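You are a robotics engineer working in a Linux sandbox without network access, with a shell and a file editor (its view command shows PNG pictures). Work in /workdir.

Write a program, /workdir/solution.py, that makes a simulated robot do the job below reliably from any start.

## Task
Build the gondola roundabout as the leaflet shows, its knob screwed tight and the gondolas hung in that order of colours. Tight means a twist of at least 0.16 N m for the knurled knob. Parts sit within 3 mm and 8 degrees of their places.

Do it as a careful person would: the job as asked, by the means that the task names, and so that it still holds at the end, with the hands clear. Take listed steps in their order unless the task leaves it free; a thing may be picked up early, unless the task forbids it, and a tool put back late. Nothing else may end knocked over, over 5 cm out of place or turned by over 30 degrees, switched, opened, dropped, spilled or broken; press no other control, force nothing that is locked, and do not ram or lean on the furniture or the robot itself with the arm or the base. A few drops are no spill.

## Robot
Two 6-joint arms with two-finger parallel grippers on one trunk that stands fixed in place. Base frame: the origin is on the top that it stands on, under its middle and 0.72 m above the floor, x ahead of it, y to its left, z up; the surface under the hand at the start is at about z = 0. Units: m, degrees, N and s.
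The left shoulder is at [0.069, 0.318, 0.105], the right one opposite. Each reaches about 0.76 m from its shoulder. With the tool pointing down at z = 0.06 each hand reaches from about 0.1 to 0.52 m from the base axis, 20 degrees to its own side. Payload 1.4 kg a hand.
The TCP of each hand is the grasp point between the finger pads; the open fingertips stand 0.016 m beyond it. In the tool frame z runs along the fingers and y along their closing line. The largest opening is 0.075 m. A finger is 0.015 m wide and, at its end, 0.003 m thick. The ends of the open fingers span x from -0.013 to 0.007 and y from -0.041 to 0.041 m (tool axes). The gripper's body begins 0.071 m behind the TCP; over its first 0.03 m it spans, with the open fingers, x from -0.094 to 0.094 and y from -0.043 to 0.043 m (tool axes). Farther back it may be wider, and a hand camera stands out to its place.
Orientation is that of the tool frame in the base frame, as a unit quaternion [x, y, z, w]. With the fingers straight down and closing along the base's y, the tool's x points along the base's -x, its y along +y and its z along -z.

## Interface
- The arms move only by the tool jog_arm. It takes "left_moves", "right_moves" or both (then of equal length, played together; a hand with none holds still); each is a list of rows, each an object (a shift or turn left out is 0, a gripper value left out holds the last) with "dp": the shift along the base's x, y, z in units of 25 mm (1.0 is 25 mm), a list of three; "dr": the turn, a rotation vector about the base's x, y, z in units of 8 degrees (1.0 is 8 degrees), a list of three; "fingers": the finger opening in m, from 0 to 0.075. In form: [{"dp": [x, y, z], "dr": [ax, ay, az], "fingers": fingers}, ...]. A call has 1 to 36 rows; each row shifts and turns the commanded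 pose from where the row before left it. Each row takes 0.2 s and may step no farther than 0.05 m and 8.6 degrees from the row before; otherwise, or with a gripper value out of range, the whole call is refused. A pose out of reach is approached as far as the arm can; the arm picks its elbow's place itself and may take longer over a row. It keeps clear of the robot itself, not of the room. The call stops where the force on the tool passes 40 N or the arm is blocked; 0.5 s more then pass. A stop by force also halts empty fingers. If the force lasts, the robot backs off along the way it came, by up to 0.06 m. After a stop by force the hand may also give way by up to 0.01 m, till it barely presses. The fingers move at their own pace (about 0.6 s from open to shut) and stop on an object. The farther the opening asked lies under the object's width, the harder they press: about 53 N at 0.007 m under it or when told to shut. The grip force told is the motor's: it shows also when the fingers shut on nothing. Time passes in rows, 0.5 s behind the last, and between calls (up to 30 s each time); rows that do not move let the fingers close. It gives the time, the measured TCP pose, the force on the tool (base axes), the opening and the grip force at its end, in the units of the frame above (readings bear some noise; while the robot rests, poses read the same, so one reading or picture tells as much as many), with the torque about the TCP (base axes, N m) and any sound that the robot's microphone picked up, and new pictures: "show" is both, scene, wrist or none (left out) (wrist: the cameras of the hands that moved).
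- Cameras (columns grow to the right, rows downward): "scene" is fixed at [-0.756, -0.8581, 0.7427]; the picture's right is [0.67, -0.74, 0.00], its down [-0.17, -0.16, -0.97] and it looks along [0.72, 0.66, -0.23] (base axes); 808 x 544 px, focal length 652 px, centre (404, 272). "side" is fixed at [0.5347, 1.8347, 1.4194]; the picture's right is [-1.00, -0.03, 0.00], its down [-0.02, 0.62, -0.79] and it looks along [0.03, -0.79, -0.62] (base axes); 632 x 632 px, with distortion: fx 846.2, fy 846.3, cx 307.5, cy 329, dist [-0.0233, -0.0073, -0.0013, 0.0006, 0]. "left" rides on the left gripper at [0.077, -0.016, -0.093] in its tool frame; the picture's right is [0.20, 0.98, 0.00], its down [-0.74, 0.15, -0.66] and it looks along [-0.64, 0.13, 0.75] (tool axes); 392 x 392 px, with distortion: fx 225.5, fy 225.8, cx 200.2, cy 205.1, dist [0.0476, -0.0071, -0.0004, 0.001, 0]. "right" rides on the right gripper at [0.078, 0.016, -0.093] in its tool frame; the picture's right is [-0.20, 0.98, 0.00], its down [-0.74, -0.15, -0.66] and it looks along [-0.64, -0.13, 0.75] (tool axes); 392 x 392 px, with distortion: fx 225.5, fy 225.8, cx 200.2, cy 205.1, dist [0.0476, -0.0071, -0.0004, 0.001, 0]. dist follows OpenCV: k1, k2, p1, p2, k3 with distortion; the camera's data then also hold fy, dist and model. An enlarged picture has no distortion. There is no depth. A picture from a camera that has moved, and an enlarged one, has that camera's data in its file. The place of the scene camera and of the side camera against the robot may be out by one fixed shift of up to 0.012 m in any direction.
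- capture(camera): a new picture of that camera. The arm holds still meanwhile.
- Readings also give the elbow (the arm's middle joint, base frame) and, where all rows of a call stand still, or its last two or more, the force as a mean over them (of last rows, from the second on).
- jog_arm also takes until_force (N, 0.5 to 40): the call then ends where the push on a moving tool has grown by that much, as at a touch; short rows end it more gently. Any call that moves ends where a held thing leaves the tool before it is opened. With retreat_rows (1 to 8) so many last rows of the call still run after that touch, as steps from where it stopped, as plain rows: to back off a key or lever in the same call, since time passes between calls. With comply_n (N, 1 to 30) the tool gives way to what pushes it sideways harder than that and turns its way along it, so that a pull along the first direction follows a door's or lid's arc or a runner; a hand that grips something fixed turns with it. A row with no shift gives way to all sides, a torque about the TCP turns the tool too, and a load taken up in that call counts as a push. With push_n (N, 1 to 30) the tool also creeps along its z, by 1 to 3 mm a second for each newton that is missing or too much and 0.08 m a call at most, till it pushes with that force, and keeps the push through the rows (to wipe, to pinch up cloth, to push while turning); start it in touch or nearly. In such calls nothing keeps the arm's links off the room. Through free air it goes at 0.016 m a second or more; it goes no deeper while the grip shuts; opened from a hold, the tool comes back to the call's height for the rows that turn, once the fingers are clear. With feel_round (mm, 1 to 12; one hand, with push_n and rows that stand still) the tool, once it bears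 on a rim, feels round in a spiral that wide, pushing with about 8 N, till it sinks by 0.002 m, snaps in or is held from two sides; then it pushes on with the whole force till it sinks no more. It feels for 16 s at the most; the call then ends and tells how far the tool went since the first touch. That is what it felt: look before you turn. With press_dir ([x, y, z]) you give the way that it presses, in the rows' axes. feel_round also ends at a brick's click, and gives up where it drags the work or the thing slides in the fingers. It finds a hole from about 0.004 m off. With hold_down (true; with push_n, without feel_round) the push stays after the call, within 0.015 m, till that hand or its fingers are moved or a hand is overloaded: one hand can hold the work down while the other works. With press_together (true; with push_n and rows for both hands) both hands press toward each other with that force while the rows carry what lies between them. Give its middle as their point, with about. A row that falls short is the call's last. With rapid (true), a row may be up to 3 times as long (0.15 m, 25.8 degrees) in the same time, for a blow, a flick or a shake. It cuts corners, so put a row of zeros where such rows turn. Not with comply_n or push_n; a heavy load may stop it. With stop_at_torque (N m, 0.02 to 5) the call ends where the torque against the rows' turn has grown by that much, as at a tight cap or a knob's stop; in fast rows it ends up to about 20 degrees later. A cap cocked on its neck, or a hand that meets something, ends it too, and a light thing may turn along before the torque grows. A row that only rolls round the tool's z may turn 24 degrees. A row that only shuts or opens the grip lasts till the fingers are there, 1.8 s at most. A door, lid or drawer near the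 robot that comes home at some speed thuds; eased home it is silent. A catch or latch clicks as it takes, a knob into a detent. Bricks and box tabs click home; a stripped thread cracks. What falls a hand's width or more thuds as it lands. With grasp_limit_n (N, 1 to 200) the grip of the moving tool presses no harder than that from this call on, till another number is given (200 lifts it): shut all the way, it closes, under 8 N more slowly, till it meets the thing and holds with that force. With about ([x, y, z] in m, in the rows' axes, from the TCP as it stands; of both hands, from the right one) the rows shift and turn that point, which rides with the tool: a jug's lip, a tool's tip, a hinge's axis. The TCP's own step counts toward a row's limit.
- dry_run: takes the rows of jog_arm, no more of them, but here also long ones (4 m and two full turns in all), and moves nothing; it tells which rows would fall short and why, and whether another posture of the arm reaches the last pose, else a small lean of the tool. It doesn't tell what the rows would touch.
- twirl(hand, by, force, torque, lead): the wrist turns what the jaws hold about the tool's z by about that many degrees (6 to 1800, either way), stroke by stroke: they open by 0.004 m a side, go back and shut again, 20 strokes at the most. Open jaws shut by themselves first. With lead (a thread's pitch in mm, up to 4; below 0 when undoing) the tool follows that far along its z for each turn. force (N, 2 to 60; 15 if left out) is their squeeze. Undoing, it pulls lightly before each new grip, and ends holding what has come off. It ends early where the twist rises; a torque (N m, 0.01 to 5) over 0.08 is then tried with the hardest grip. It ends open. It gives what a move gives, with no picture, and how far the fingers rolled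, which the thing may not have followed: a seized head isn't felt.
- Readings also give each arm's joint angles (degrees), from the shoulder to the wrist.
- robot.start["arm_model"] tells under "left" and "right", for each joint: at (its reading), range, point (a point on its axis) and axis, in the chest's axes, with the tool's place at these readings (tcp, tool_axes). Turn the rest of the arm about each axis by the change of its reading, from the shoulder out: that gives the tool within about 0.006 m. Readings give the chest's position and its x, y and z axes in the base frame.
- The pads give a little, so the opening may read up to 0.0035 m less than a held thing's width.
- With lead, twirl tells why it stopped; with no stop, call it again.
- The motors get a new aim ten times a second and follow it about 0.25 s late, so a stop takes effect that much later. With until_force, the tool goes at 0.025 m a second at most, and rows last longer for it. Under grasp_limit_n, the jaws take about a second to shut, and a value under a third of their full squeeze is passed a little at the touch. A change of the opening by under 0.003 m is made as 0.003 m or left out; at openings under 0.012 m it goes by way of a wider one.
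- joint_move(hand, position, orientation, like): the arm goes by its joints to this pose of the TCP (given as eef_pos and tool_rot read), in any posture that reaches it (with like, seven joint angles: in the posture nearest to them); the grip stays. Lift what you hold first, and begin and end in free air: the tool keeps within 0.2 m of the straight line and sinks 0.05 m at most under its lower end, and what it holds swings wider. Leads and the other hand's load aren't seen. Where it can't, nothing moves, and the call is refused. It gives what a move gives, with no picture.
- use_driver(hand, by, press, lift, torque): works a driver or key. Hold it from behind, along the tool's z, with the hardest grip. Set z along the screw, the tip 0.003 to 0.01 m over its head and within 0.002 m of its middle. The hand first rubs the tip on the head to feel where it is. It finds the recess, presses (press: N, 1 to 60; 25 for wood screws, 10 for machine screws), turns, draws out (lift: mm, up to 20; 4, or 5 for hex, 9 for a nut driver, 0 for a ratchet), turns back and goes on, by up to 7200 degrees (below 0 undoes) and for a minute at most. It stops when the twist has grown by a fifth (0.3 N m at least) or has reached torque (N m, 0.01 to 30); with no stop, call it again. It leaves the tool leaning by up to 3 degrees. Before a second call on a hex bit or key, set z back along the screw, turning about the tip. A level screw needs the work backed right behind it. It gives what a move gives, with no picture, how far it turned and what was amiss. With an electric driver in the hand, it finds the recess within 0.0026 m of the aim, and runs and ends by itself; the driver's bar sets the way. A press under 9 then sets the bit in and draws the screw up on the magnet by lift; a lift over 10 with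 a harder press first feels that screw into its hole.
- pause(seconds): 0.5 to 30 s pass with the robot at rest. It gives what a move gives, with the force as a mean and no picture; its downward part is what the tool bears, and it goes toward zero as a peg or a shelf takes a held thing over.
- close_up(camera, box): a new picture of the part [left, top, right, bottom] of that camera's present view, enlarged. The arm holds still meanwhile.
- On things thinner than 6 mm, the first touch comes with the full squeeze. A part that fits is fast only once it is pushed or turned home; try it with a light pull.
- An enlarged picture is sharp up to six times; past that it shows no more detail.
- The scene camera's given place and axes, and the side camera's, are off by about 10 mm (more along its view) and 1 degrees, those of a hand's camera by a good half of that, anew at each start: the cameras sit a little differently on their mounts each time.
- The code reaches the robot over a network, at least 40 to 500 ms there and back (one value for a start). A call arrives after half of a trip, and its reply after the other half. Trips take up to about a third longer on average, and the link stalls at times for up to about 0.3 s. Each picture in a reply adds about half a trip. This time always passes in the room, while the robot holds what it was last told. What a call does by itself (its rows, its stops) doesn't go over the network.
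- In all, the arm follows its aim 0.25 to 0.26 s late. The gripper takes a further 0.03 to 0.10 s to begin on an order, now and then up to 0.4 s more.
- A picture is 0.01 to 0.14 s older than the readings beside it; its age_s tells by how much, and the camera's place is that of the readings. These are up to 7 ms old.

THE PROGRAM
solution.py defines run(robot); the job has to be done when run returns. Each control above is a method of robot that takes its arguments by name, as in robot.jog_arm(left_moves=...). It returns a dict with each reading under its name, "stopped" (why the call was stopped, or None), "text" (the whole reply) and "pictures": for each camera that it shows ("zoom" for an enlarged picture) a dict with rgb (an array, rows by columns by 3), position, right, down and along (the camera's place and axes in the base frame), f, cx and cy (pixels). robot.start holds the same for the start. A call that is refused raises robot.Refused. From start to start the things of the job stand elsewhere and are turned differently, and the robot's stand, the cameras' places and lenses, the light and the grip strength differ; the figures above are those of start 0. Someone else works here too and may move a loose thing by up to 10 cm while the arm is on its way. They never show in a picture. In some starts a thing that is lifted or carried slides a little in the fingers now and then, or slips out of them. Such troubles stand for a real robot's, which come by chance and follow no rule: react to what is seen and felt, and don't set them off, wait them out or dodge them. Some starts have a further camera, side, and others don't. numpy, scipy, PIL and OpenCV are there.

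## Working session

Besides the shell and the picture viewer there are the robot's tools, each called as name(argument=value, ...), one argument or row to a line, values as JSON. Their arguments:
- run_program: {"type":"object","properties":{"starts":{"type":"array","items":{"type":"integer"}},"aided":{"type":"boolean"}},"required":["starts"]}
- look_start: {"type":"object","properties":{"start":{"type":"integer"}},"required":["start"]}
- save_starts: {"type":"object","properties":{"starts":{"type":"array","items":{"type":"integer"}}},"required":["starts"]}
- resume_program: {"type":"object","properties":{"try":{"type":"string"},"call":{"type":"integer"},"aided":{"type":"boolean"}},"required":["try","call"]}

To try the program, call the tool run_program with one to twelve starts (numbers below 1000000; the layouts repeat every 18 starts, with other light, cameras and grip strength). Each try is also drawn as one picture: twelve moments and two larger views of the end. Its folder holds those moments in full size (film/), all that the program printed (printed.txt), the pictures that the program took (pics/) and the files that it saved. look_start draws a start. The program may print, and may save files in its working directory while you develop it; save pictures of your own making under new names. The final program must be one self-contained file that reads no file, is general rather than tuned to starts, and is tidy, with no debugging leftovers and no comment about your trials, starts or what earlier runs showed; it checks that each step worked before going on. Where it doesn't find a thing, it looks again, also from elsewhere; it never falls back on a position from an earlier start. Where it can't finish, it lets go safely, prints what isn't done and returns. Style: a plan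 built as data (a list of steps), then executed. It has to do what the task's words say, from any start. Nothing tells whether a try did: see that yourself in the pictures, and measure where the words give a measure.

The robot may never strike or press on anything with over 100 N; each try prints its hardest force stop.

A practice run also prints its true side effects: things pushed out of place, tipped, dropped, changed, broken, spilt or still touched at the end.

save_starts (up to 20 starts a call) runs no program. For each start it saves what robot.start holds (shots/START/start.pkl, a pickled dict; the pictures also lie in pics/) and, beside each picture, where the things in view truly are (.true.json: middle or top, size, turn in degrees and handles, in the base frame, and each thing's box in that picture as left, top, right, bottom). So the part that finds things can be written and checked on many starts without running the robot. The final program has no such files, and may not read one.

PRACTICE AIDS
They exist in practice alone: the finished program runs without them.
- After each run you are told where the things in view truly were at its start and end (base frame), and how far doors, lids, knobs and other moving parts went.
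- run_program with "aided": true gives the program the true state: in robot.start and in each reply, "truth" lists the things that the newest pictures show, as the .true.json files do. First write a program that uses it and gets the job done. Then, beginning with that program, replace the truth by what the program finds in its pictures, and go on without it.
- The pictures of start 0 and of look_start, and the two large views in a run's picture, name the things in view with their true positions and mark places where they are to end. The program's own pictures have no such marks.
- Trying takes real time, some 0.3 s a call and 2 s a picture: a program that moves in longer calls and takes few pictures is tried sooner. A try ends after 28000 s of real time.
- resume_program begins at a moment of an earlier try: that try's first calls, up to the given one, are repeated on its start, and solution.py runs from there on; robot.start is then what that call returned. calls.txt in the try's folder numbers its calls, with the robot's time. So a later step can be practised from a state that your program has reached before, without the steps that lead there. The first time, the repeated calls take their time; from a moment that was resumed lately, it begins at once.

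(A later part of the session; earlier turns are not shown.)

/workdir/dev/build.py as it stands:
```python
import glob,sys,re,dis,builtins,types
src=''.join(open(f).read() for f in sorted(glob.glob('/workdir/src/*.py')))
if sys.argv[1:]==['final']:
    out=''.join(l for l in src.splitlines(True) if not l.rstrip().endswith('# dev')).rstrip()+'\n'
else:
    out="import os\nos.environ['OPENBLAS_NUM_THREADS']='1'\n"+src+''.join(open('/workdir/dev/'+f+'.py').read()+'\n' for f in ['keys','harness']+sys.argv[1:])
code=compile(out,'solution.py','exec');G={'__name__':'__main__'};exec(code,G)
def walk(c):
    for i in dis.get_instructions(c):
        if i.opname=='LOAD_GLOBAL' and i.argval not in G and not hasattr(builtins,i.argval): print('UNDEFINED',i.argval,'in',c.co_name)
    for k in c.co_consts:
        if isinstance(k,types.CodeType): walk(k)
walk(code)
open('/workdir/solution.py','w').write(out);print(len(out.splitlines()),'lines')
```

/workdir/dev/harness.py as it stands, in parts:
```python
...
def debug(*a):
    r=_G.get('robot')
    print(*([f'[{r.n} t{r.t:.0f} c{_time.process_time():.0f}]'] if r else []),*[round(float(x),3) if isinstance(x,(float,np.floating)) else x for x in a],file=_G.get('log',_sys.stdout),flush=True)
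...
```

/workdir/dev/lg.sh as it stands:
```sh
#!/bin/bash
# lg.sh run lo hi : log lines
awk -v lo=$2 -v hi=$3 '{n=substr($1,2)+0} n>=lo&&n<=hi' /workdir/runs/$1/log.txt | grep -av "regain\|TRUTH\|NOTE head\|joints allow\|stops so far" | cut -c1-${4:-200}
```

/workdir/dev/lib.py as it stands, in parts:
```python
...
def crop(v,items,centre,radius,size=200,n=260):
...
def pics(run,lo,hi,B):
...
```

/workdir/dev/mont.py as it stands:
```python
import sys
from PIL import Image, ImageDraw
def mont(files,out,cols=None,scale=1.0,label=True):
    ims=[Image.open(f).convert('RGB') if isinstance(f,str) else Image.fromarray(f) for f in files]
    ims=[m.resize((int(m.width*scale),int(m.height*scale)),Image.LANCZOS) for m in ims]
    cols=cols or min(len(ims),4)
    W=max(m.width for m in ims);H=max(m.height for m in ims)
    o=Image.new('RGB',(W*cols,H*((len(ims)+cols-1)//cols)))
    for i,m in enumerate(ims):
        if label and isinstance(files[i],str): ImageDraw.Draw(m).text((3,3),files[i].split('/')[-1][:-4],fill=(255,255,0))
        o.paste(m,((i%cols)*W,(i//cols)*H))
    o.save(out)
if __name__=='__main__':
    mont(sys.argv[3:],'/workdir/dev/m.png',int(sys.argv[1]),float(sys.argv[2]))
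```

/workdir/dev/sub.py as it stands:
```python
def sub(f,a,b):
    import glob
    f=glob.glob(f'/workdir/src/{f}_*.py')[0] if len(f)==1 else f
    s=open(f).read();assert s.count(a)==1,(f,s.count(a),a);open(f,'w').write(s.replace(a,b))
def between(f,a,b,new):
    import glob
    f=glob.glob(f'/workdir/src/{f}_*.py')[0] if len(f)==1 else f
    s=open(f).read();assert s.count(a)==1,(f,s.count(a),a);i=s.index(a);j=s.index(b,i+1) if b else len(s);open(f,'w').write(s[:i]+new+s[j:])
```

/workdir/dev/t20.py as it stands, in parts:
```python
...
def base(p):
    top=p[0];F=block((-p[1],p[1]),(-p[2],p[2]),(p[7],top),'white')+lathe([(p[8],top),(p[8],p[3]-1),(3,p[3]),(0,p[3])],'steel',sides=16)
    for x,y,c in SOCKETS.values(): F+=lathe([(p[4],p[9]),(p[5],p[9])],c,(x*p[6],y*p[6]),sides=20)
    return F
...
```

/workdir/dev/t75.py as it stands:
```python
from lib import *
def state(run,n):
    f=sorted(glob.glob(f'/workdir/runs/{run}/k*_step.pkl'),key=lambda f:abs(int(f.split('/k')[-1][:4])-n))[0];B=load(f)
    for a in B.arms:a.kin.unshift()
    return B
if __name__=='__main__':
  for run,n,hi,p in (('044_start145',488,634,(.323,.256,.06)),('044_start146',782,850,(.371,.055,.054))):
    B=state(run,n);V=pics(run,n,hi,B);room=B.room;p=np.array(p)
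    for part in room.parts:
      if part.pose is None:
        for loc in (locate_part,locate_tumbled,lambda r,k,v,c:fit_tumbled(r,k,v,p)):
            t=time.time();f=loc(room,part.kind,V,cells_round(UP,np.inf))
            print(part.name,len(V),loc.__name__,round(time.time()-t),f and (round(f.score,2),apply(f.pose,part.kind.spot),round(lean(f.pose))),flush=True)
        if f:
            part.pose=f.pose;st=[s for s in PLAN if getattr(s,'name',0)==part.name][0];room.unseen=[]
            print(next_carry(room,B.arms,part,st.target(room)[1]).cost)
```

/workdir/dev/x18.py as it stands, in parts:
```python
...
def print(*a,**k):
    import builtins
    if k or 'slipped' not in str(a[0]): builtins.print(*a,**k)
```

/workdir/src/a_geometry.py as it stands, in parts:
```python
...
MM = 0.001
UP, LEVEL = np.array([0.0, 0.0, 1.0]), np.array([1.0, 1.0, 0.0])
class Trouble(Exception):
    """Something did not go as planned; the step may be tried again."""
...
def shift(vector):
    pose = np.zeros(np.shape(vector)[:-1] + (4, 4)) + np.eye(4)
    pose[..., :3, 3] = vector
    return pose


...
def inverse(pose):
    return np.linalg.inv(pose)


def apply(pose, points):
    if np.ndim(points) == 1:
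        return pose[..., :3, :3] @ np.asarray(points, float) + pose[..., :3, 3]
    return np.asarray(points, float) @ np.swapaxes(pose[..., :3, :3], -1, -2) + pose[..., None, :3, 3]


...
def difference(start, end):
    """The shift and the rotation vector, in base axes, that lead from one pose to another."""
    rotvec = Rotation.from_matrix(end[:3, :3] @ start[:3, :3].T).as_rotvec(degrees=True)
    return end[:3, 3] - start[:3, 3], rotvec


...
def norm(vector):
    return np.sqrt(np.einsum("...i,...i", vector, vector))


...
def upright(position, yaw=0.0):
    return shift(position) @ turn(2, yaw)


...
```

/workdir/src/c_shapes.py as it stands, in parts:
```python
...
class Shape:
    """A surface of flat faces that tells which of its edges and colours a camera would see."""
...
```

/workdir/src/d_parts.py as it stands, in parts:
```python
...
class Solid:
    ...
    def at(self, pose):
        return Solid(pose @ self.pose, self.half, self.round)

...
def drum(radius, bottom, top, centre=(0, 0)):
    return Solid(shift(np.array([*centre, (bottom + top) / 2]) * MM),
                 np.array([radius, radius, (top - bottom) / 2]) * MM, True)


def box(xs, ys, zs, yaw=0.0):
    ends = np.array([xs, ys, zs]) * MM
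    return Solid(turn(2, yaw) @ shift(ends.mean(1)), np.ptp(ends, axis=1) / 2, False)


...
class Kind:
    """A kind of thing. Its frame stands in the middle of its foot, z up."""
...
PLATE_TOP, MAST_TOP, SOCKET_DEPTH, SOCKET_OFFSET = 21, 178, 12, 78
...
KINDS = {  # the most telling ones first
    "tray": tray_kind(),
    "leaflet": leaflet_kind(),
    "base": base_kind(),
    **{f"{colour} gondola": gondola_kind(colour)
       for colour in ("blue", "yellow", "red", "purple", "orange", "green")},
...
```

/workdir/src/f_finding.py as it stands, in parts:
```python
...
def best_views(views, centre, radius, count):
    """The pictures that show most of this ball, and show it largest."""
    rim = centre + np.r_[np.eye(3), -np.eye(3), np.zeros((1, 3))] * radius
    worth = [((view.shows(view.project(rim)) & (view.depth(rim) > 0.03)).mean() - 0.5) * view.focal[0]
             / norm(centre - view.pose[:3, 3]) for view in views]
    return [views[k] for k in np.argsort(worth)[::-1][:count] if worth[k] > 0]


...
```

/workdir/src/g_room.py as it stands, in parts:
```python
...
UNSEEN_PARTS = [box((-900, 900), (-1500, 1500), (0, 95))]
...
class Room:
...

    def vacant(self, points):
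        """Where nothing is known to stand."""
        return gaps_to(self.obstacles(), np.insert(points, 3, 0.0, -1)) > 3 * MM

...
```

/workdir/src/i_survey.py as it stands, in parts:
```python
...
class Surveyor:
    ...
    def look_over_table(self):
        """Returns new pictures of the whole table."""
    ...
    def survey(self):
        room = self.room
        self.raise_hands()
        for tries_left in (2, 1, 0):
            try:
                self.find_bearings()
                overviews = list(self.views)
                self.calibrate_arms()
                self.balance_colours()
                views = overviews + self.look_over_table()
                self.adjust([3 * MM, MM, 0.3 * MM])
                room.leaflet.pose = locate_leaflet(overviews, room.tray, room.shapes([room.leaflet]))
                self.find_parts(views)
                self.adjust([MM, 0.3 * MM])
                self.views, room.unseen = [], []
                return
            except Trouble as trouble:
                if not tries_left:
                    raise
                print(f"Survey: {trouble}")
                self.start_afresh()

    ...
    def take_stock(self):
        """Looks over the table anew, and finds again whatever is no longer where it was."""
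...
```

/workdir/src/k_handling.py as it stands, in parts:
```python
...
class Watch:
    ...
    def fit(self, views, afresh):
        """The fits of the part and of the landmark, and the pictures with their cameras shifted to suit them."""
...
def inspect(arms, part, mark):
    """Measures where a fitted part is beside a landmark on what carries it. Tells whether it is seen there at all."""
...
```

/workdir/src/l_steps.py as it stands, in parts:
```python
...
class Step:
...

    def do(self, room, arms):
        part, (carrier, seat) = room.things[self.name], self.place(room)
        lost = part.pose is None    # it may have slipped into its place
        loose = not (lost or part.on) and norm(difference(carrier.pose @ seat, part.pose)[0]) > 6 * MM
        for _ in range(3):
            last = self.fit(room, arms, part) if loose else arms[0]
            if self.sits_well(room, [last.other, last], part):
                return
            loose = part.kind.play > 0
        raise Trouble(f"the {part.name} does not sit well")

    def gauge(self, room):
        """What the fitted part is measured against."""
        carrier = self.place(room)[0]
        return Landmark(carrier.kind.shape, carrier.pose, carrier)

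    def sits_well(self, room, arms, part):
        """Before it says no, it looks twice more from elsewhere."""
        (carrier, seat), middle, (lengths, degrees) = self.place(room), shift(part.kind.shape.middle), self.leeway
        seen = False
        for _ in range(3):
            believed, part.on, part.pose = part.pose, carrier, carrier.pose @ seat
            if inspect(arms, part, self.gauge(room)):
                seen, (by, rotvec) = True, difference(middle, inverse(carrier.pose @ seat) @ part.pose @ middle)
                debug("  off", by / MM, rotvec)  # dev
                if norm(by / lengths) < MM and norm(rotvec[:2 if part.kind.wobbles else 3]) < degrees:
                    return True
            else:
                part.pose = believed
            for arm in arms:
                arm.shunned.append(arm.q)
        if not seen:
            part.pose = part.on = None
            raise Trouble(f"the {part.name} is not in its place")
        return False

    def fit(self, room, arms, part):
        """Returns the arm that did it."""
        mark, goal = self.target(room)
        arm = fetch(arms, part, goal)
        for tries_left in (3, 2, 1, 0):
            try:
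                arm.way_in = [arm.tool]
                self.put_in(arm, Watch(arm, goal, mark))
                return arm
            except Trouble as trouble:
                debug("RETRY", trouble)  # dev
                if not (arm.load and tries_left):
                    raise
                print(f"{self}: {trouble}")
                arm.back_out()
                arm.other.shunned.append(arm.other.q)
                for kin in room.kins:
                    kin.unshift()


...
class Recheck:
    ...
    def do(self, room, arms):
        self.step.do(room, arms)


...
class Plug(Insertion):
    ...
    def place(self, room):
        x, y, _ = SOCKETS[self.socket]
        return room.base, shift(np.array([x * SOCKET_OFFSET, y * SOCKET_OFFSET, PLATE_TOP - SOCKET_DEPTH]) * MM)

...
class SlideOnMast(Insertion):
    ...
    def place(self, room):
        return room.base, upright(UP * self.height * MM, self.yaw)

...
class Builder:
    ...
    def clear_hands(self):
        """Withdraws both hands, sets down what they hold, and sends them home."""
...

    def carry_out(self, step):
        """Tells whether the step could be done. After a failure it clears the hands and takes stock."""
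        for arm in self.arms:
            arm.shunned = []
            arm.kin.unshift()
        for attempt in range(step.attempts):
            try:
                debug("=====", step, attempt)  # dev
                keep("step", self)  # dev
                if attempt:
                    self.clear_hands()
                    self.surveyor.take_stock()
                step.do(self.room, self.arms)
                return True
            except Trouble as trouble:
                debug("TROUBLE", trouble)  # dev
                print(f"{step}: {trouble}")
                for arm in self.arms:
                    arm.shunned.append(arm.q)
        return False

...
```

```bash
cd /workdir; for s in 158 159 161 162; do echo == $s; grep -a "DROP\|TROUBLE\|RETRY" runs/046_start$s/log.txt | grep -av "RETRY the .* slipped" | sed 's/ t[0-9]* c[0-9]*//' | cut -c1-90 | paste -sd' ' | sed 's/\(\[[0-9]*\] DROP [^o]\)/\n\1/g' | cut -c1-420; done
```

```text
== 158

[167] DROP blue flag [-0.077 -0.079  0.039] [169] DROP opening 0.0 0.025 [172] TROUBLE the blue flag slipped out of the left hand [402] RETRY the blue flag and its place are not both to be seen [408] RETRY the blue flag and its place are not both to be seen [413] RETRY the blue flag and its place are not both to be seen [418] RETRY the blue flag and its place are not both to be seen [418] TROUBLE the blue flag and it
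[701] DROP fir 2 [-0.045 -0.213  0.025] [703] DROP opening 0.026 0.025 [713] TROUBLE the fir 2 is not where it should be 
[909] DROP roof [-0.001  0.     0.075] [911] DROP opening 0.007 0.023 [914] TROUBLE the roof slipped out of the left hand 
[1128] DROP long sleeve [-0.     0.     0.074] [1130] DROP opening 0.023 0.023 [1162] TROUBLE the short sleeve slipped out of the left hand 
[1241] DROP short sleeve [ 0.009 -0.182  0.036] [1243] DROP opening 0.0 0.019 [1246] TROUBLE the short sleeve slipped out of the left hand [1407] TROUBLE the ring is not where it should be 
[1941] DROP blue gondola [-0.001 -0.098  0.096] [1943] DROP opening 0.0 0.014 [1946] TROUBLE the blue gondola slipped out of the left hand 
[2113] DROP yellow gondola [-0.101 -0.055  0.093] [2115] DROP opening 0.0 0.014 [2118] TROUBLE the yellow gondola slipped out of the left hand [2225] TROUBLE the yellow gondola slipped out of the left hand 
[2407] DROP purple gondola [0.008 0.094 0.1  ] [2409] DROP opening 0.0 0.014 [2412] TROUBLE the purple gondola slipped out of the left hand [2675] RETRY the green gondola does not go into its fork
== 159

[239] DROP fir 1 [0.078 0.078 0.011] [241] DROP opening 0.028 0.028 
[580] DROP wheel [-0.001  0.     0.172] [582] DROP opening 0.0 0.028 [585] TROUBLE the wheel slipped out of the left hand 
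[768] DROP knob [0.002 0.001 0.189] [770] DROP opening 0.0 0.029 [773] TROUBLE the knob slipped out of the left hand [957] RETRY the knob and its place are not both to be seen 
[1386] DROP blue gondola [-0.023 -0.097  0.1  ] [1388] DROP opening 0.0 0.014 [1391] TROUBLE the blue gondola slipped out of the left hand 
[1742] DROP green gondola [ 0.055 -0.057  0.098] [1744] DROP opening 0.014 0.014
== 161

[170] DROP blue flag [-0.077 -0.077  0.014] [172] DROP opening 0.025 0.025 
[402] DROP roof [ 0.    -0.001  0.097] [404] DROP opening 0.008 0.022 [407] TROUBLE the roof slipped out of the left hand [684] TROUBLE the ring slipped out of the left hand 
[766] DROP ring [ 0.075 -0.259  0.004] [768] DROP opening 0.024 0.024 [813] TROUBLE the wheel slipped out of the left hand 
[968] DROP knob [ 0.    -0.     0.182] [970] DROP opening 0.028 0.028 
[1353] DROP blue gondola [-0.018 -0.404  0.043] [1355] DROP opening 0.0 0.014 [1358] TROUBLE the blue gondola slipped out of the left hand
== 162

[303] DROP fir 2 [ 0.083 -0.073  0.042] [305] DROP opening 0.0 0.028 [308] TROUBLE the fir 2 slipped out of the left hand 
[572] DROP long sleeve [-0.001  0.001  0.104] [574] DROP opening 0.008 0.022 [577] TROUBLE the long sleeve slipped out of the left hand 
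[815] DROP short sleeve [-0.001  0.     0.184] [817] DROP opening 0.0 0.019 [820] TROUBLE the short sleeve slipped out of the left hand [990] TROUBLE the short sleeve is not where it should be [1160] TROUBLE the ring slipped out of the left hand [1288] RETRY the wheel and its place are not both to be seen 
[1289] DROP wheel [0.002 0.001 0.196] [1291] DROP opening 0.0 0.028 [1294] TROUBLE the wheel slipped out of the left hand [1493] TROUBLE the wheel is not in its place [1522] TROUBLE the left arm was stopped: stopped in row 7 (left hand): the force on the to 
[1716] DROP knob [-0.     0.     0.193] [1718] DROP opening 0.0 0.028 [1721] TROUBLE the knob slipped out of the left hand [2242] RETRY the red flag could not be lined up [2546] TROUBLE the purple gondola slipped out of the left hand 
[2628] DROP purple gondola [-0.018 -0.307  0.016] [2630] DROP opening 0.0 0.014 [2633] TROUBLE the purple gondola slipped out of the left hand
```

```bash
cd /workdir; bash dev/lg.sh 046_start162 1270 1700 175 | grep -av "stock [a-z ]*gondola\|stock knob\|closing" | head -60
```

```text
[1271 t3002 c274] sight wheel 0.451 0.461 0.971 0.698 [-2.9, 1.78, -1.26] mm [0.39, 0.28, 0.04] deg
[1272 t3005 c274] down [3.32, 0.5, 3.75] mm [-0.69, -0.54, 0.38] deg 0.041
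[1280 t3016 c274] gripped 0.028 0.03 50.0 [0.04, 0.03, -0.06] mm [-0.65, 0.35, -0.39] deg
[1288 t3037 c275] measure [(0.19, 0.21, 0.65), (0.18, 0.14, 0.52)] [1.78, -0.37, -1.1] mm [0.32, -0.78, -0.09] deg [[1.3, 0.5, -0.0], [0.0, -0.3, -0.0]] [ 0. -0.  0.]
[1288 t3037 c275] RETRY the wheel and its place are not both to be seen
[1289 t3039 c275] DROP wheel [0.002 0.001 0.196]
[1291 t3043 c275] DROP opening 0.0 0.028
[1292 t3044 c275] lost None 0.0 [0.304 0.347 0.231]
[1294 t3046 c275] TROUBLE the wheel slipped out of the left hand
[1294 t3046 c275] ===== SlideOnMast(name='wheel', height=142, yaw=-90) 1
[1378 t3248 c281] stock base 0.368 [-0.21, 1.62, -0.06] mm [-0.06, -0.09, 0.31] deg
[1378 t3248 c282] doubt purple gondola 0.329 [0.515 0.497 0.015]
[1388 t3275 c286] examine [0.515 0.497 0.015] (0.65, np.float64(91.0), array([0.515, 0.493, 0.014])) (0.56, np.float64(90.0), array([0.515, 0.493, 0.014]))
[1388 t3275 c286] found purple gondola (0.65, array([0.489, 0.499, 0.014]), np.float64(91.0))
[1388 t3275 c296] found wheel None
[1452 t3441 c308] found wheel None
[1452 t3441 c445] doubt wheel 0.258 [0.542 0.138 0.092]
[1463 t3497 c459] examine [0.542 0.138 0.092] None (0.14, np.float64(60.0), array([0.554, 0.144, 0.074]))
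[1463 t3497 c601] doubt wheel 0.135 [0.557 0.178 0.106]
[1474 t3548 c613] examine [0.557 0.178 0.106] None (0.13, np.float64(39.0), array([0.572, 0.19 , 0.105]))
[1480 t3573 c614] inspect wheel 0.175 0.836 1.248 [0. 0. 0.] [np.float64(-0.28), np.float64(-0.88)]
[1487 t3588 c615] inspect wheel 0.182 0.835 1.183 [0. 0. 0.] [np.float64(-0.44), np.float64(-0.88)]
[1493 t3597 c617] inspect wheel 0.177 0.731 1.042 [0. 0. 0.] [np.float64(-0.43), np.float64(-0.88)]
[1493 t3597 c617] TROUBLE the wheel is not in its place
[1493 t3597 c617] ===== SlideOnMast(name='wheel', height=142, yaw=-90) 2
[1521 t3667 c618] NOTE stopped stopped in row 7 (left hand): the force on the tool passed its limit at 52 N (the readings are from after the stop); the commanded pose is now t
[1521 t3667 c618] hindered stopped in row 7 (left hand): the force on the tool passed its limit at 52 N (the readings are from after the stop); the commanded pose is now the m
[1522 t3668 c618] TROUBLE the left arm was stopped: stopped in row 7 (left hand): the force on the tool passed its limit at 52 N (the readings are from after the stop); the co
[1522 t3668 c618] ===== SlideOnMast(name='wheel', height=142, yaw=-90) 3
[1604 t3862 c625] stock base 0.481 [0.94, -1.54, -0.13] mm [0.03, -0.08, -0.4] deg
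[1604 t3862 c635] found wheel None
[1667 t4017 c649] found wheel None
[1667 t4017 c789] doubt wheel 0.189 [0.578 0.148 0.069]
[1677 t4070 c801] examine [0.578 0.148 0.069] None (0.17, np.float64(42.0), array([0.578, 0.162, 0.058]))
[1677 t4070 c965] doubt wheel 0.178 [0.309 0.354 0.156]
[1687 t4126 c989] examine [0.309 0.354 0.156] None None
[1693 t4161 c991] inspect wheel 0.622 0.854 1.495 [0. 0. 0.] [np.float64(-0.46), np.float64(-0.88)]
[1693 t4161 c991]   off [-0.297  1.699  0.383] [ -0.498   0.173 -17.308]
[1693 t4161 c991] ===== StartOnThread(name='knob', height=174.5, yaw=0) 0
[1693 t4161 c992] carry knob left grip 0 tilt 30 cost 2.82 1.349 (array([0.31 , 0.346, 0.183]), array([0.001, 0.   , 1.   ]))
[1699 t4179 c992] sight knob 0.755 0.773 0.969 1.097 [-1.02, -0.73, -0.91] mm [0.23, 0.08, -0.0] deg
[1700 t4182 c992] down [0.96, -0.65, 1.35] mm [-0.46, -0.09, 0.43] deg 0.041
```

```bash
cd /workdir; bash dev/lg.sh 046_start158 172 620 175 | grep -av "\] stock [a-z]\|closing\|cost inf" | head -50
```

```text
[172 t429 c31] RETRY the blue flag slipped out of the left hand
[172 t429 c31] TROUBLE the blue flag slipped out of the left hand
[172 t429 c31] ===== Plug(name='blue flag', socket='near right') 1
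[240 t600 c46] doubt wheel 0.499 [ 0.401 -0.294  0.013]
[251 t634 c60] examine [ 0.401 -0.294  0.013] (0.28, np.float64(0.0), array([ 0.401, -0.295,  0.014])) (0.57, np.float64(0.0), array([ 0.401, -0.295,  0.013]))
[251 t634 c60] found wheel (0.57, array([ 0.401, -0.295,  0.008]), np.float64(0.0))
[251 t634 c62] doubt fir 2 0.374 [0.374 0.669 0.012]
[260 t669 c65] examine [0.374 0.669 0.012] (0.42, np.float64(103.0), array([0.374, 0.663, 0.018])) (0.34, np.float64(102.0), array([0.374, 0.668, 0.014]))
[260 t669 c65] found fir 2 (0.42, array([0.374, 0.624, 0.027]), np.float64(103.0))
[260 t669 c67] doubt blue flag 0.342 [0.275 0.116 0.077]
[272 t701 c79] examine [0.275 0.116 0.077] None (0.3, np.float64(178.0), array([0.276, 0.114, 0.07 ]))
[272 t701 c81] doubt blue flag 0.168 [0.404 0.577 0.06 ]
[284 t735 c91] examine [0.404 0.577 0.06 ] None (0.15, np.float64(69.0), array([0.418, 0.57 , 0.051]))
[344 t891 c98] doubt blue flag 0.233 [0.275 0.115 0.08 ]
[355 t918 c109] examine [0.275 0.115 0.08 ] None (0.37, np.float64(178.0), array([0.276, 0.115, 0.071]))
[355 t918 c109] found blue flag (0.37, array([0.274, 0.115, 0.123]), np.float64(178.0))
[355 t918 c111] carry blue flag right grip 0 tilt 138 cost 21.436 1.655 (array([ 0.242, -0.056,  0.013]), array([0.866, 0.5  , 0.   ]))
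[355 t918 c112] carry blue flag right grip 0 tilt 138 cost 20.983 1.655 (array([ 0.242, -0.056,  0.013]), array([0.866, 0.5  , 0.   ]))
[355 t918 c114] carry blue flag left grip 0 tilt -120 cost 22.152 1.738 (array([ 0.298, -0.024,  0.013]), array([-0.866, -0.5  ,  0.   ]))
[355 t918 c116] carry blue flag left grip 0 tilt -120 cost 21.904 1.738 (array([ 0.298, -0.024,  0.013]), array([-0.866, -0.5  ,  0.   ]))
[355 t918 c116] socket Plug(name='blue flag', socket='near right')
[355 t918 c118] carry blue flag right grip 0 tilt -114 cost 22.451 3.194 (array([ 0.302, -0.04 ,  0.013]), array([-1.,  0.,  0.]))
[363 t960 c119] sight blue flag 0.326 0.482 0.569 1.157 [-0.95, -0.79, 0.43] mm [0.71, 0.22, 2.21] deg
[364 t963 c119] down [0.61, 0.74, 3.37] mm [0.37, -0.29, -0.27] deg 0.037
[369 t970 c119] gripped 0.025 0.026 55.2 [1.12, -1.21, -0.78] mm [-0.18, 0.14, -0.26] deg
[374 t983 c119] set down [-1.37, 0.0, 5.11] mm [0.0, 0.01, -0.06] deg [0.4, -0.5, 4.0]
[377 t988 c120] carry blue flag left grip 0 tilt 66 cost 8.756 6.782 (array([0.276, 0.114, 0.018]), array([0.003, 0.   , 1.   ]))
[385 t1008 c120] sight blue flag 0.318 0.468 0.572 1.17 [-0.48, 0.59, 0.26] mm [-0.26, -0.06, -0.12] deg
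[386 t1012 c120] down [-0.63, 1.2, 4.83] mm [0.3, -0.12, 0.12] deg 0.037
[394 t1023 c120] gripped 0.025 0.026 55.0 [1.14, 0.95, 5.52] mm [0.04, -0.97, 0.13] deg
[402 t1043 c121] measure [(0.07, 0.15, 0.37), (0.11, 0.2, 0.84)] [-18.35, 1.23, -0.04] mm [1.22, 19.88, -4.16] deg [[1.9, -0.5, -1.4], [0.6, -0.6, -2.2]] [-0.  0. -0.]
[402 t1043 c121] RETRY the blue flag and its place are not both to be seen
[408 t1053 c121] measure [(0.05, 0.09, 0.35), (0.11, 0.18, 0.65)] [-12.8, 0.88, -1.03] mm [1.35, 15.67, -1.51] deg [[2.5, 0.3, -2.3], [0.6, -0.6, -1.9]] [-0.  0. -0.]
[408 t1053 c121] RETRY the blue flag and its place are not both to be seen
[413 t1059 c122] measure [(0.05, 0.13, 0.38), (0.17, 0.25, 0.85)] [-26.36, -0.3, 2.51] mm [0.33, 27.3, 0.55] deg [[0.7, -0.5, -2.6], [0.6, -0.6, -1.9]] [ 0.  0. -0.]
[413 t1059 c122] RETRY the blue flag and its place are not both to be seen
[418 t1068 c122] measure [(0.1, 0.16, 0.53), (0.1, 0.11, 0.61)] [-0.65, -0.38, -3.73] mm [-0.41, -0.3, -0.2] deg [[-0.9, 0.2, -0.8], [0.5, -0.3, -2.0]] [0. 0. 0.]
[418 t1068 c122] RETRY the blue flag and its place are not both to be seen
[418 t1068 c122] TROUBLE the blue flag and its place are not both to be seen
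[418 t1068 c122] ===== Plug(name='blue flag', socket='near right') 2
[423 t1085 c123] set down [0.55, -0.85, 0.2] mm [-0.09, -0.27, 0.13] deg [-0.3, 0.4, 1.7]
[490 t1252 c130] doubt fir 2 0.296 [0.375 0.669 0.012]
[499 t1275 c134] examine [0.375 0.669 0.012] (0.41, np.float64(103.0), array([0.374, 0.663, 0.018])) (0.35, np.float64(103.0), array([0.374, 0.663, 0.018]))
[499 t1275 c134] found fir 2 (0.41, array([0.374, 0.624, 0.027]), np.float64(103.0))
[499 t1275 c135] doubt blue flag 0.491 [ 0.253 -0.04   0.014]
[510 t1303 c144] examine [ 0.253 -0.04   0.014] (0.46, np.float64(87.0), array([ 0.254, -0.041,  0.015])) (0.46, np.float64(87.0), array([ 0.253, -0.041,  0.014]))
[510 t1303 c144] found blue flag (0.46, array([ 0.202, -0.04 ,  0.012]), np.float64(87.0))
[510 t1303 c145] carry blue flag left grip 0 tilt 72 cost 12.519 5.014 (array([0.277, 0.114, 0.018]), array([0.002, 0.002, 1.   ]))
[510 t1303 c147] carry blue flag right grip 0 tilt 90 cost 19.065 2.874 (array([ 0.242, -0.056,  0.013]), array([0.866, 0.5  , 0.   ]))
[510 t1303 c149] carry blue flag right grip 0 tilt 60 cost 17.368 5.117 (array([0.433, 0.112, 0.018]), array([0.002, 0.002, 1.   ]))
```

```bash
cd /workdir; cat dev/t74.py; sed -n '/^def crop/,$p' dev/lib.py
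```

```text
from lib import *
rows=[]
for run,n,lo,hi,p,r in (('044_start145',488,488,700,(.323,.256,.06),.06),('044_start146',782,782,861,(.371,.055,.054),.12),('044_start143',834,834,909,(.498,.281,.01),.09),('044_start140',1728,1728,1796,(.539,.22,.018),.09)):
    f=sorted(glob.glob(f'/workdir/runs/{run}/k*_step.pkl'),key=lambda f:abs(int(f.split('/k')[-1][:4])-n))[0]
    B=load(f);V=pics(run,lo,hi,B);p=np.array(p)
    ims=[crop(v,[],p,r,230) for v in best_views(V,p,.03,5)]
    while len(ims)<5: ims.append(np.zeros((230,230,3),np.uint8))
    rows.append(np.hstack(ims));print(run,apply(inverse(B.room.leaflet.pose),p),apply(inverse(B.room.base.pose),p))
cv2.imwrite('m.png',np.vstack(rows)[...,::-1])
def crop(v,items,centre,radius,size=200,n=260):
    c=v.project(centre);h=radius*v.scale(centre);S=size/(2*h)
    M=np.array([[S,0,size/2-.5-S*c[0]],[0,S,size/2-.5-S*c[1]]]);im=cv2.warpAffine(v.rgb,M,(size,size),flags=cv2.INTER_CUBIC)
    for sh,pose in items:
        m=edge_marks(v,sh,pose,n)
        for p in m[1][v.shows(m[1])&(v.depth(apply(pose,m[0]))>.02)]:
            u,w=(M@[*p,1]).round().astype(int)
            if 0<=u<size and 0<=w<size: im[w,u]=(0,255,255)
    return im
def calls(run):
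    out=[]
    with open(f'/workdir/runs/{run}/calls.pkl','rb') as f:
        try:
            while 1: out.append(pickle.load(f))
        except EOFError: return out
def pics(run,lo,hi,B):
    out=[];R=[];last=None
    for n,fn,k,r,aims in calls(run):
        if 'left_joint angles' in r: last=r
        if fn=='capture': R.append((n,k['camera'],last))
    fs=sorted(glob.glob(f'/workdir/runs/{run}/pics/*_[lr]*t.json'),key=lambda f:int(f.split('/')[-1].split('_')[0]))[4:];assert len(fs)==len(R),(len(fs),len(R))
    for f,(n,side,r) in zip(fs,R):
        if lo<=n<=hi:
            p=json.load(open(f));p['rgb']=cv2.imread(f[:-4]+'png')[...,::-1]
            for a in B.arms:a.read(r)
            arm=B.arms[side=='right'];arm.robot=type('R',(),dict(capture=lambda s,camera:dict(pictures={camera:p})))();v=arm.look();v.n=n;arm.robot=None;out.append(v)
    return out
```

```bash
cd /workdir; cat > dev/t81.py <<'E'
from t75 import *
rows=[]
for run,n,lo,hi,p,r in (('046_start160',633,633,709,(.512,.43,.016),.06),('046_start163',325,325,404,(.478,-.083,.015),.06),('046_start174',332,332,409,(.54,-.135,.025),.06)):
    B=state(run,n);V=pics(run,lo,hi,B);p=np.array(p);k=KINDS['house']
    ims=[crop(v,[(k.shape,upright(p*LEVEL))] if i<2 else [],p,r,230) for i,v in enumerate(best_views(V,p,.03,5))]
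    while len(ims)<5: ims.append(np.zeros((230,230,3),np.uint8))
    rows.append(np.hstack(ims));print(run,apply(inverse(B.room.leaflet.pose),p),apply(inverse(B.room.tray.pose),p))
cv2.imwrite('m.png',np.vstack(rows)[...,::-1])
E
python dev/t81.py; sed -n 1,22p src/d_parts.py; sed -n 108,126p src/d_parts.py; sed -n 1,20p src/g_room.py
```

```text
046_start160 [0.028 0.18  0.015] [0.22  0.079 0.006]
046_start163 [ 0.028 -0.179  0.013] [ 0.219 -0.279  0.005]
046_start174 [ 0.027 -0.185  0.023] [ 0.225 -0.282  0.015]
# ---------------------------------------------------------------- the parts (lengths in mm)

COLOURS = {  # hue, saturation, value
    "red": ((-10, 10), (0.55, 1), (0.22, 1)),
    "orange": ((15, 27), (0.77, 1), (0.35, 1)),
    "yellow": ((36, 52), (0.7, 1), (0.32, 1)),
    "green": ((72, 135), (0.35, 0.75), (0.12, 0.8)),
    "blue": ((212, 238), (0.42, 0.85), (0.16, 0.8)),
    "purple": ((275, 315), (0.36, 0.75), (0.16, 0.8)),
    "brown": ((14, 23), (0.42, 0.75), (0.18, 0.56)),
    "wood": ((27, 36), (0.38, 0.68), (0.3, 1)),
    "brass": ((33, 48), (0.68, 1), (0.28, 1)),
    "cream": ((26, 46), (0.18, 0.37), (0.35, 1)),
    "white": ((0, 360), (0, 0.2), (0.6, 1)),
    "grey": ((-10, 60), (0.04, 0.28), (0.12, 0.6)),
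    "dark": ((0, 360), (0, 1), (0, 0.3)),
    "felt": ((0, 360), (0, 0.25), (0.2, 0.55)),
    "steel": ((0, 360), (0, 0.65), (0, 1)),
    "any": ((0, 360), (0, 1), (0, 1)),
}
GRIPPER_TINT, FELT_TINT = (1.19, 1, 0.86), (0.98, 1, 1.075)    # red, green and blue over green
LIKELY = 0.27    # as a rule, the least score of a fit that is believed


def tray_kind():
    """The tray with its peg holders. Its frame lies on the felt, where the base is set out."""
    (x0, x1), (y0, y1), rim = TRAY_X, TRAY_Y, 5
    felt = np.array([(x0 + rim, y0 + rim, 0), (x1 - rim, y0 + rim, 0), (x1 - rim, y1 - rim, 0), (x0 + rim, y1 - rim, 0)])
    faces = [Face(felt * MM, "felt")]
    for centre in HOLDERS:
        faces += lathe([(12, 0), (12, HOLDER_HEIGHT), (5.7, HOLDER_HEIGHT)], "wood", centre, sides=20)
    solids = [drum(12, 0, HOLDER_HEIGHT, centre) for centre in HOLDERS]
    return Kind(Shape(faces, 360), "felt", solids, 0, 0)


def leaflet_kind():
    """The leaflet leans back from the front edge of its foot."""
    sheet, leaning = ((0, 3), (-210, 210), (3, 300)), turn(1, 30.5)
    faces = [Face(apply(leaning, face.corners), face.colour) for face in block(*sheet, "white")]
    return Kind(Shape(faces, 360), "white", [box(*sheet).at(leaning), box((0, 150), sheet[1], (0, 4))], 210, 260)

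# ---------------------------------------------------------------- what the arms have to keep clear of

FAR = 0.04
TRUNK = [drum(50, 0, 50), drum(32, 50, 160), drum(32, 0, 520).at(shift((-0.003, 0, 0.09)) @ turn(1, -20)),
         box((-230, -50), (-60, 60), (540, 750))]
FOOT = [box((-36, 36), (-100, 100), (0, 4)), drum(40, 0, 140)]
# The cores that the robot's own guard keeps the hands away from.
CORES = {"trunk": [drum(34, 0, 40), drum(7, -40, 500).at(shift((0.008, 0, 0.09)) @ turn(1, -19))],
         "foot": box((-22, 22), (-88, 88), (0, 42)), "shoulder": box((-30, 44), (-5, 5), (-12, 12)),
         "upper arm": box((-10, 10), (-20, 20), (0, 264))}
TABLE = box((-900, 900), (-1500, 1500), (-100, 0))
# Round the tray, in its frame: a rack beside a box, two benches and the wall.
FURNITURE = [box((160, 400), (-715, -346), (-9, 40)), box((-130, 500), (522, 1500), (-9, 185)),
             box((-300, 500), (-1800, -718), (-9, 230)), box((390, 600), (-1800, 1500), (-9, 1500))]
# Until they have been seen: whatever stands on the table, and whatever stands round it.
UNSEEN_PARTS = [box((-900, 900), (-1500, 1500), (0, 95))]
UNSEEN_FURNITURE = UNSEEN_PARTS + [box((near, 900), (-1500, 1500), (0, top))
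                                   for near, top in ((100, 205), (520, 300), (600, 1500))]
```

View /workdir/m.png

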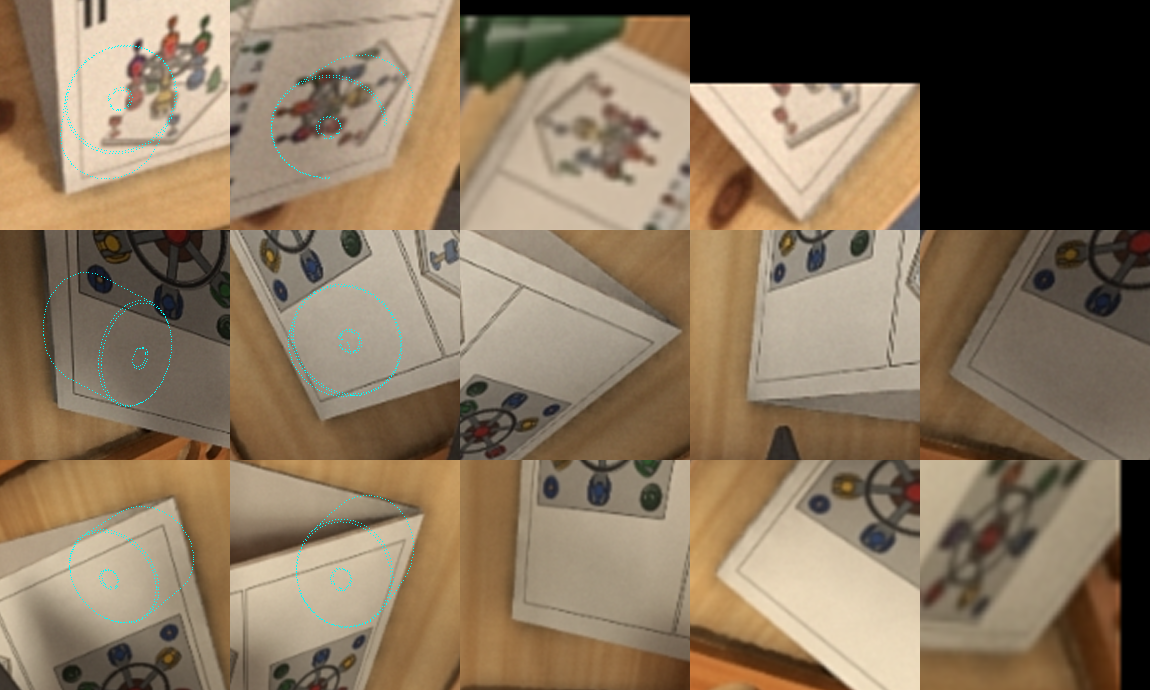

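```bash
cd /workdir; cat > /tmp/e.py <<'E'
import sys;sys.path.insert(0,'/workdir/dev')
from sub import *
sub('d','''    """The leaflet leans back from the front edge of its foot."""''','''    """The leaflet leans back from the front edge of its foot, and nothing can be behind it."""''')
sub('d','''    return Kind(Shape(faces, 360), "white", [box(*sheet).at(leaning), box((0, 150), sheet[1], (0, 4))], 210, 260)''',
'''    solids = [box(*sheet).at(leaning), box((6, 120), *sheet[1:]).at(leaning)]
    return Kind(Shape(faces, 360), "white", solids, 210, 260)''')
sub('g','''    def vacant(self, points):''','''    def distrust(self):
        """Till stock has been taken, a part may be anywhere on the table, or stuck on the mast."""
        self.unseen = UNSEEN_PARTS + [drum(KINDS["wheel"].radius, 0, MAST_TOP + 30).at(self.base.pose)]

    def vacant(self, points):''')
sub('i','''        room = self.room
        self.views, room.unseen = [], UNSEEN_PARTS
        views = self.look_over_table()
        self.follow_base''','''        room, self.views = self.room, []
        views = self.look_over_table()
        self.follow_base''')
between('l','''    def sits_well(self, room, arms, part):''','''    def fit(self, room, arms, part):
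        """Returns''','''    def seen_in_place(self, room, arms, part):
        """Tells whether the part is seen in its place, and if so notes how it sits."""
        (carrier, seat), believed = self.place(room), (part.on, part.pose)
        part.on, part.pose = carrier, carrier.pose @ seat
        seen = False
        try:
            seen = inspect(arms, part, self.gauge(room))
        finally:
            if not seen:
                part.on, part.pose = believed
        return seen

    def trace(self, room, arms):
        """A part that has slipped may have fallen into its place."""
        part = room.things[self.name]
        if not part.on:
            self.seen_in_place(room, arms, part)

    def sits_well(self, room, arms, part):
        """Before it says no, it looks twice more from elsewhere."""
        (carrier, seat), middle, (lengths, degrees) = self.place(room), shift(part.kind.shape.middle), self.leeway
        seen = False
        for _ in range(3):
            if self.seen_in_place(room, arms, part):
                seen, (by, rotvec) = True, difference(middle, inverse(carrier.pose @ seat) @ part.pose @ middle)
                debug("  off", by / MM, rotvec)  # dev
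                if norm(by / lengths) < MM and norm(rotvec[:2 if part.kind.wobbles else 3]) < degrees:
                    return True
            for arm in arms:
                arm.shunned.append(arm.q)
        if not seen:
            part.pose = part.on = None
            raise Trouble(f"the {part.name} is not in its place")
        return False

''')
sub('l','''    def do(self, room, arms):
        self.step.do(room, arms)
''','''    def do(self, room, arms):
        self.step.do(room, arms)

    def trace(self, room, arms):
        self.step.trace(room, arms)
''')
sub('l','''    def carry_out(self, step):
        """Tells whether the step could be done. After a failure it clears the hands and takes stock."""''','''    def recover(self, step):
        """Clears the hands after a step has failed, and finds out where things are now."""
        self.clear_hands()
        self.room.distrust()
        with suppress(Trouble):
            step.trace(self.room, self.arms)
        self.clear_hands()
        self.surveyor.take_stock()

    def carry_out(self, step):
        """Tells whether the step could be done."""''')
sub('l','''                    self.clear_hands()
                    self.surveyor.take_stock()
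                step.do''','''                    self.recover(step)
                step.do''')
E
python /tmp/e.py; python dev/build.py; sed -n '/^def gaps_to/,/^def /p;/^class Solid/,/^def box/p' src/*.py | head -80; grep -n "unseen" src/*.py
```

```text
2977 lines
class Solid:
    """A cylinder or a box that has to be kept clear of."""
    pose: np.ndarray
    half: np.ndarray
    round: bool

    def at(self, pose):
        return Solid(pose @ self.pose, self.half, self.round)

    @property
    def corners(self):
        return apply(self.pose, np.array(list(itertools.product((-1, 1), repeat=3))) * self.half)

    def distances(self, points):
        local = np.abs((points - self.pose[:3, 3]) @ self.pose[:3, :3])
        if self.round:
            local[:, 0], local[:, 1] = np.hypot(local[:, 0], local[:, 1]), -1.0
        over = local - self.half
        return norm(np.maximum(over, 0)) + np.minimum(over.max(1), 0)


def drum(radius, bottom, top, centre=(0, 0)):
    return Solid(shift(np.array([*centre, (bottom + top) / 2]) * MM),
                 np.array([radius, radius, (top - bottom) / 2]) * MM, True)


def box(xs, ys, zs, yaw=0.0):
def gaps_to(groups, some_balls):
    """The gap from each ball to the nearest solid of these groups, up to FAR."""
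    flat = some_balls.reshape(-1, 4)
    gaps = np.full(len(flat), FAR)
    lows, highs = np.array((flat[:, :3] - flat[:, 3:] - FAR).T), np.array((flat[:, :3] + flat[:, 3:] + FAR).T)
    for solids in filter(None, groups):
        corners = np.concatenate([solid.corners for solid in solids])
        near = np.flatnonzero(lows[2] < corners[:, 2].max())
        for k in (1, 0):
            near = near[(lows[k, near] < corners[:, k].max()) & (highs[k, near] > corners[:, k].min())]
        for solid in solids if len(near) else ():
            gaps[near] = np.minimum(gaps[near], solid.distances(flat[near, :3]) - flat[near, 3])
    return gaps.reshape(some_balls.shape[:-1])


def guard_gap(kin, q, hand):
src/g_room.py:75:        self.unseen = UNSEEN_FURNITURE
src/g_room.py:115:        self.unseen = UNSEEN_PARTS + [drum(KINDS["wheel"].radius, 0, MAST_TOP + 30).at(self.base.pose)]
src/h_arm.py:127:        return np.min([gaps_to(self.room.obstacles(ignore) + [self.room.unseen], body).min(-1),
src/i_survey.py:74:        room.unseen = UNSEEN_PARTS
src/i_survey.py:170:                self.views, room.unseen = [], []
src/i_survey.py:188:        self.views, self.room.unseen = [], UNSEEN_FURNITURE
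src/i_survey.py:216:        self.views, room.unseen = [], []
```

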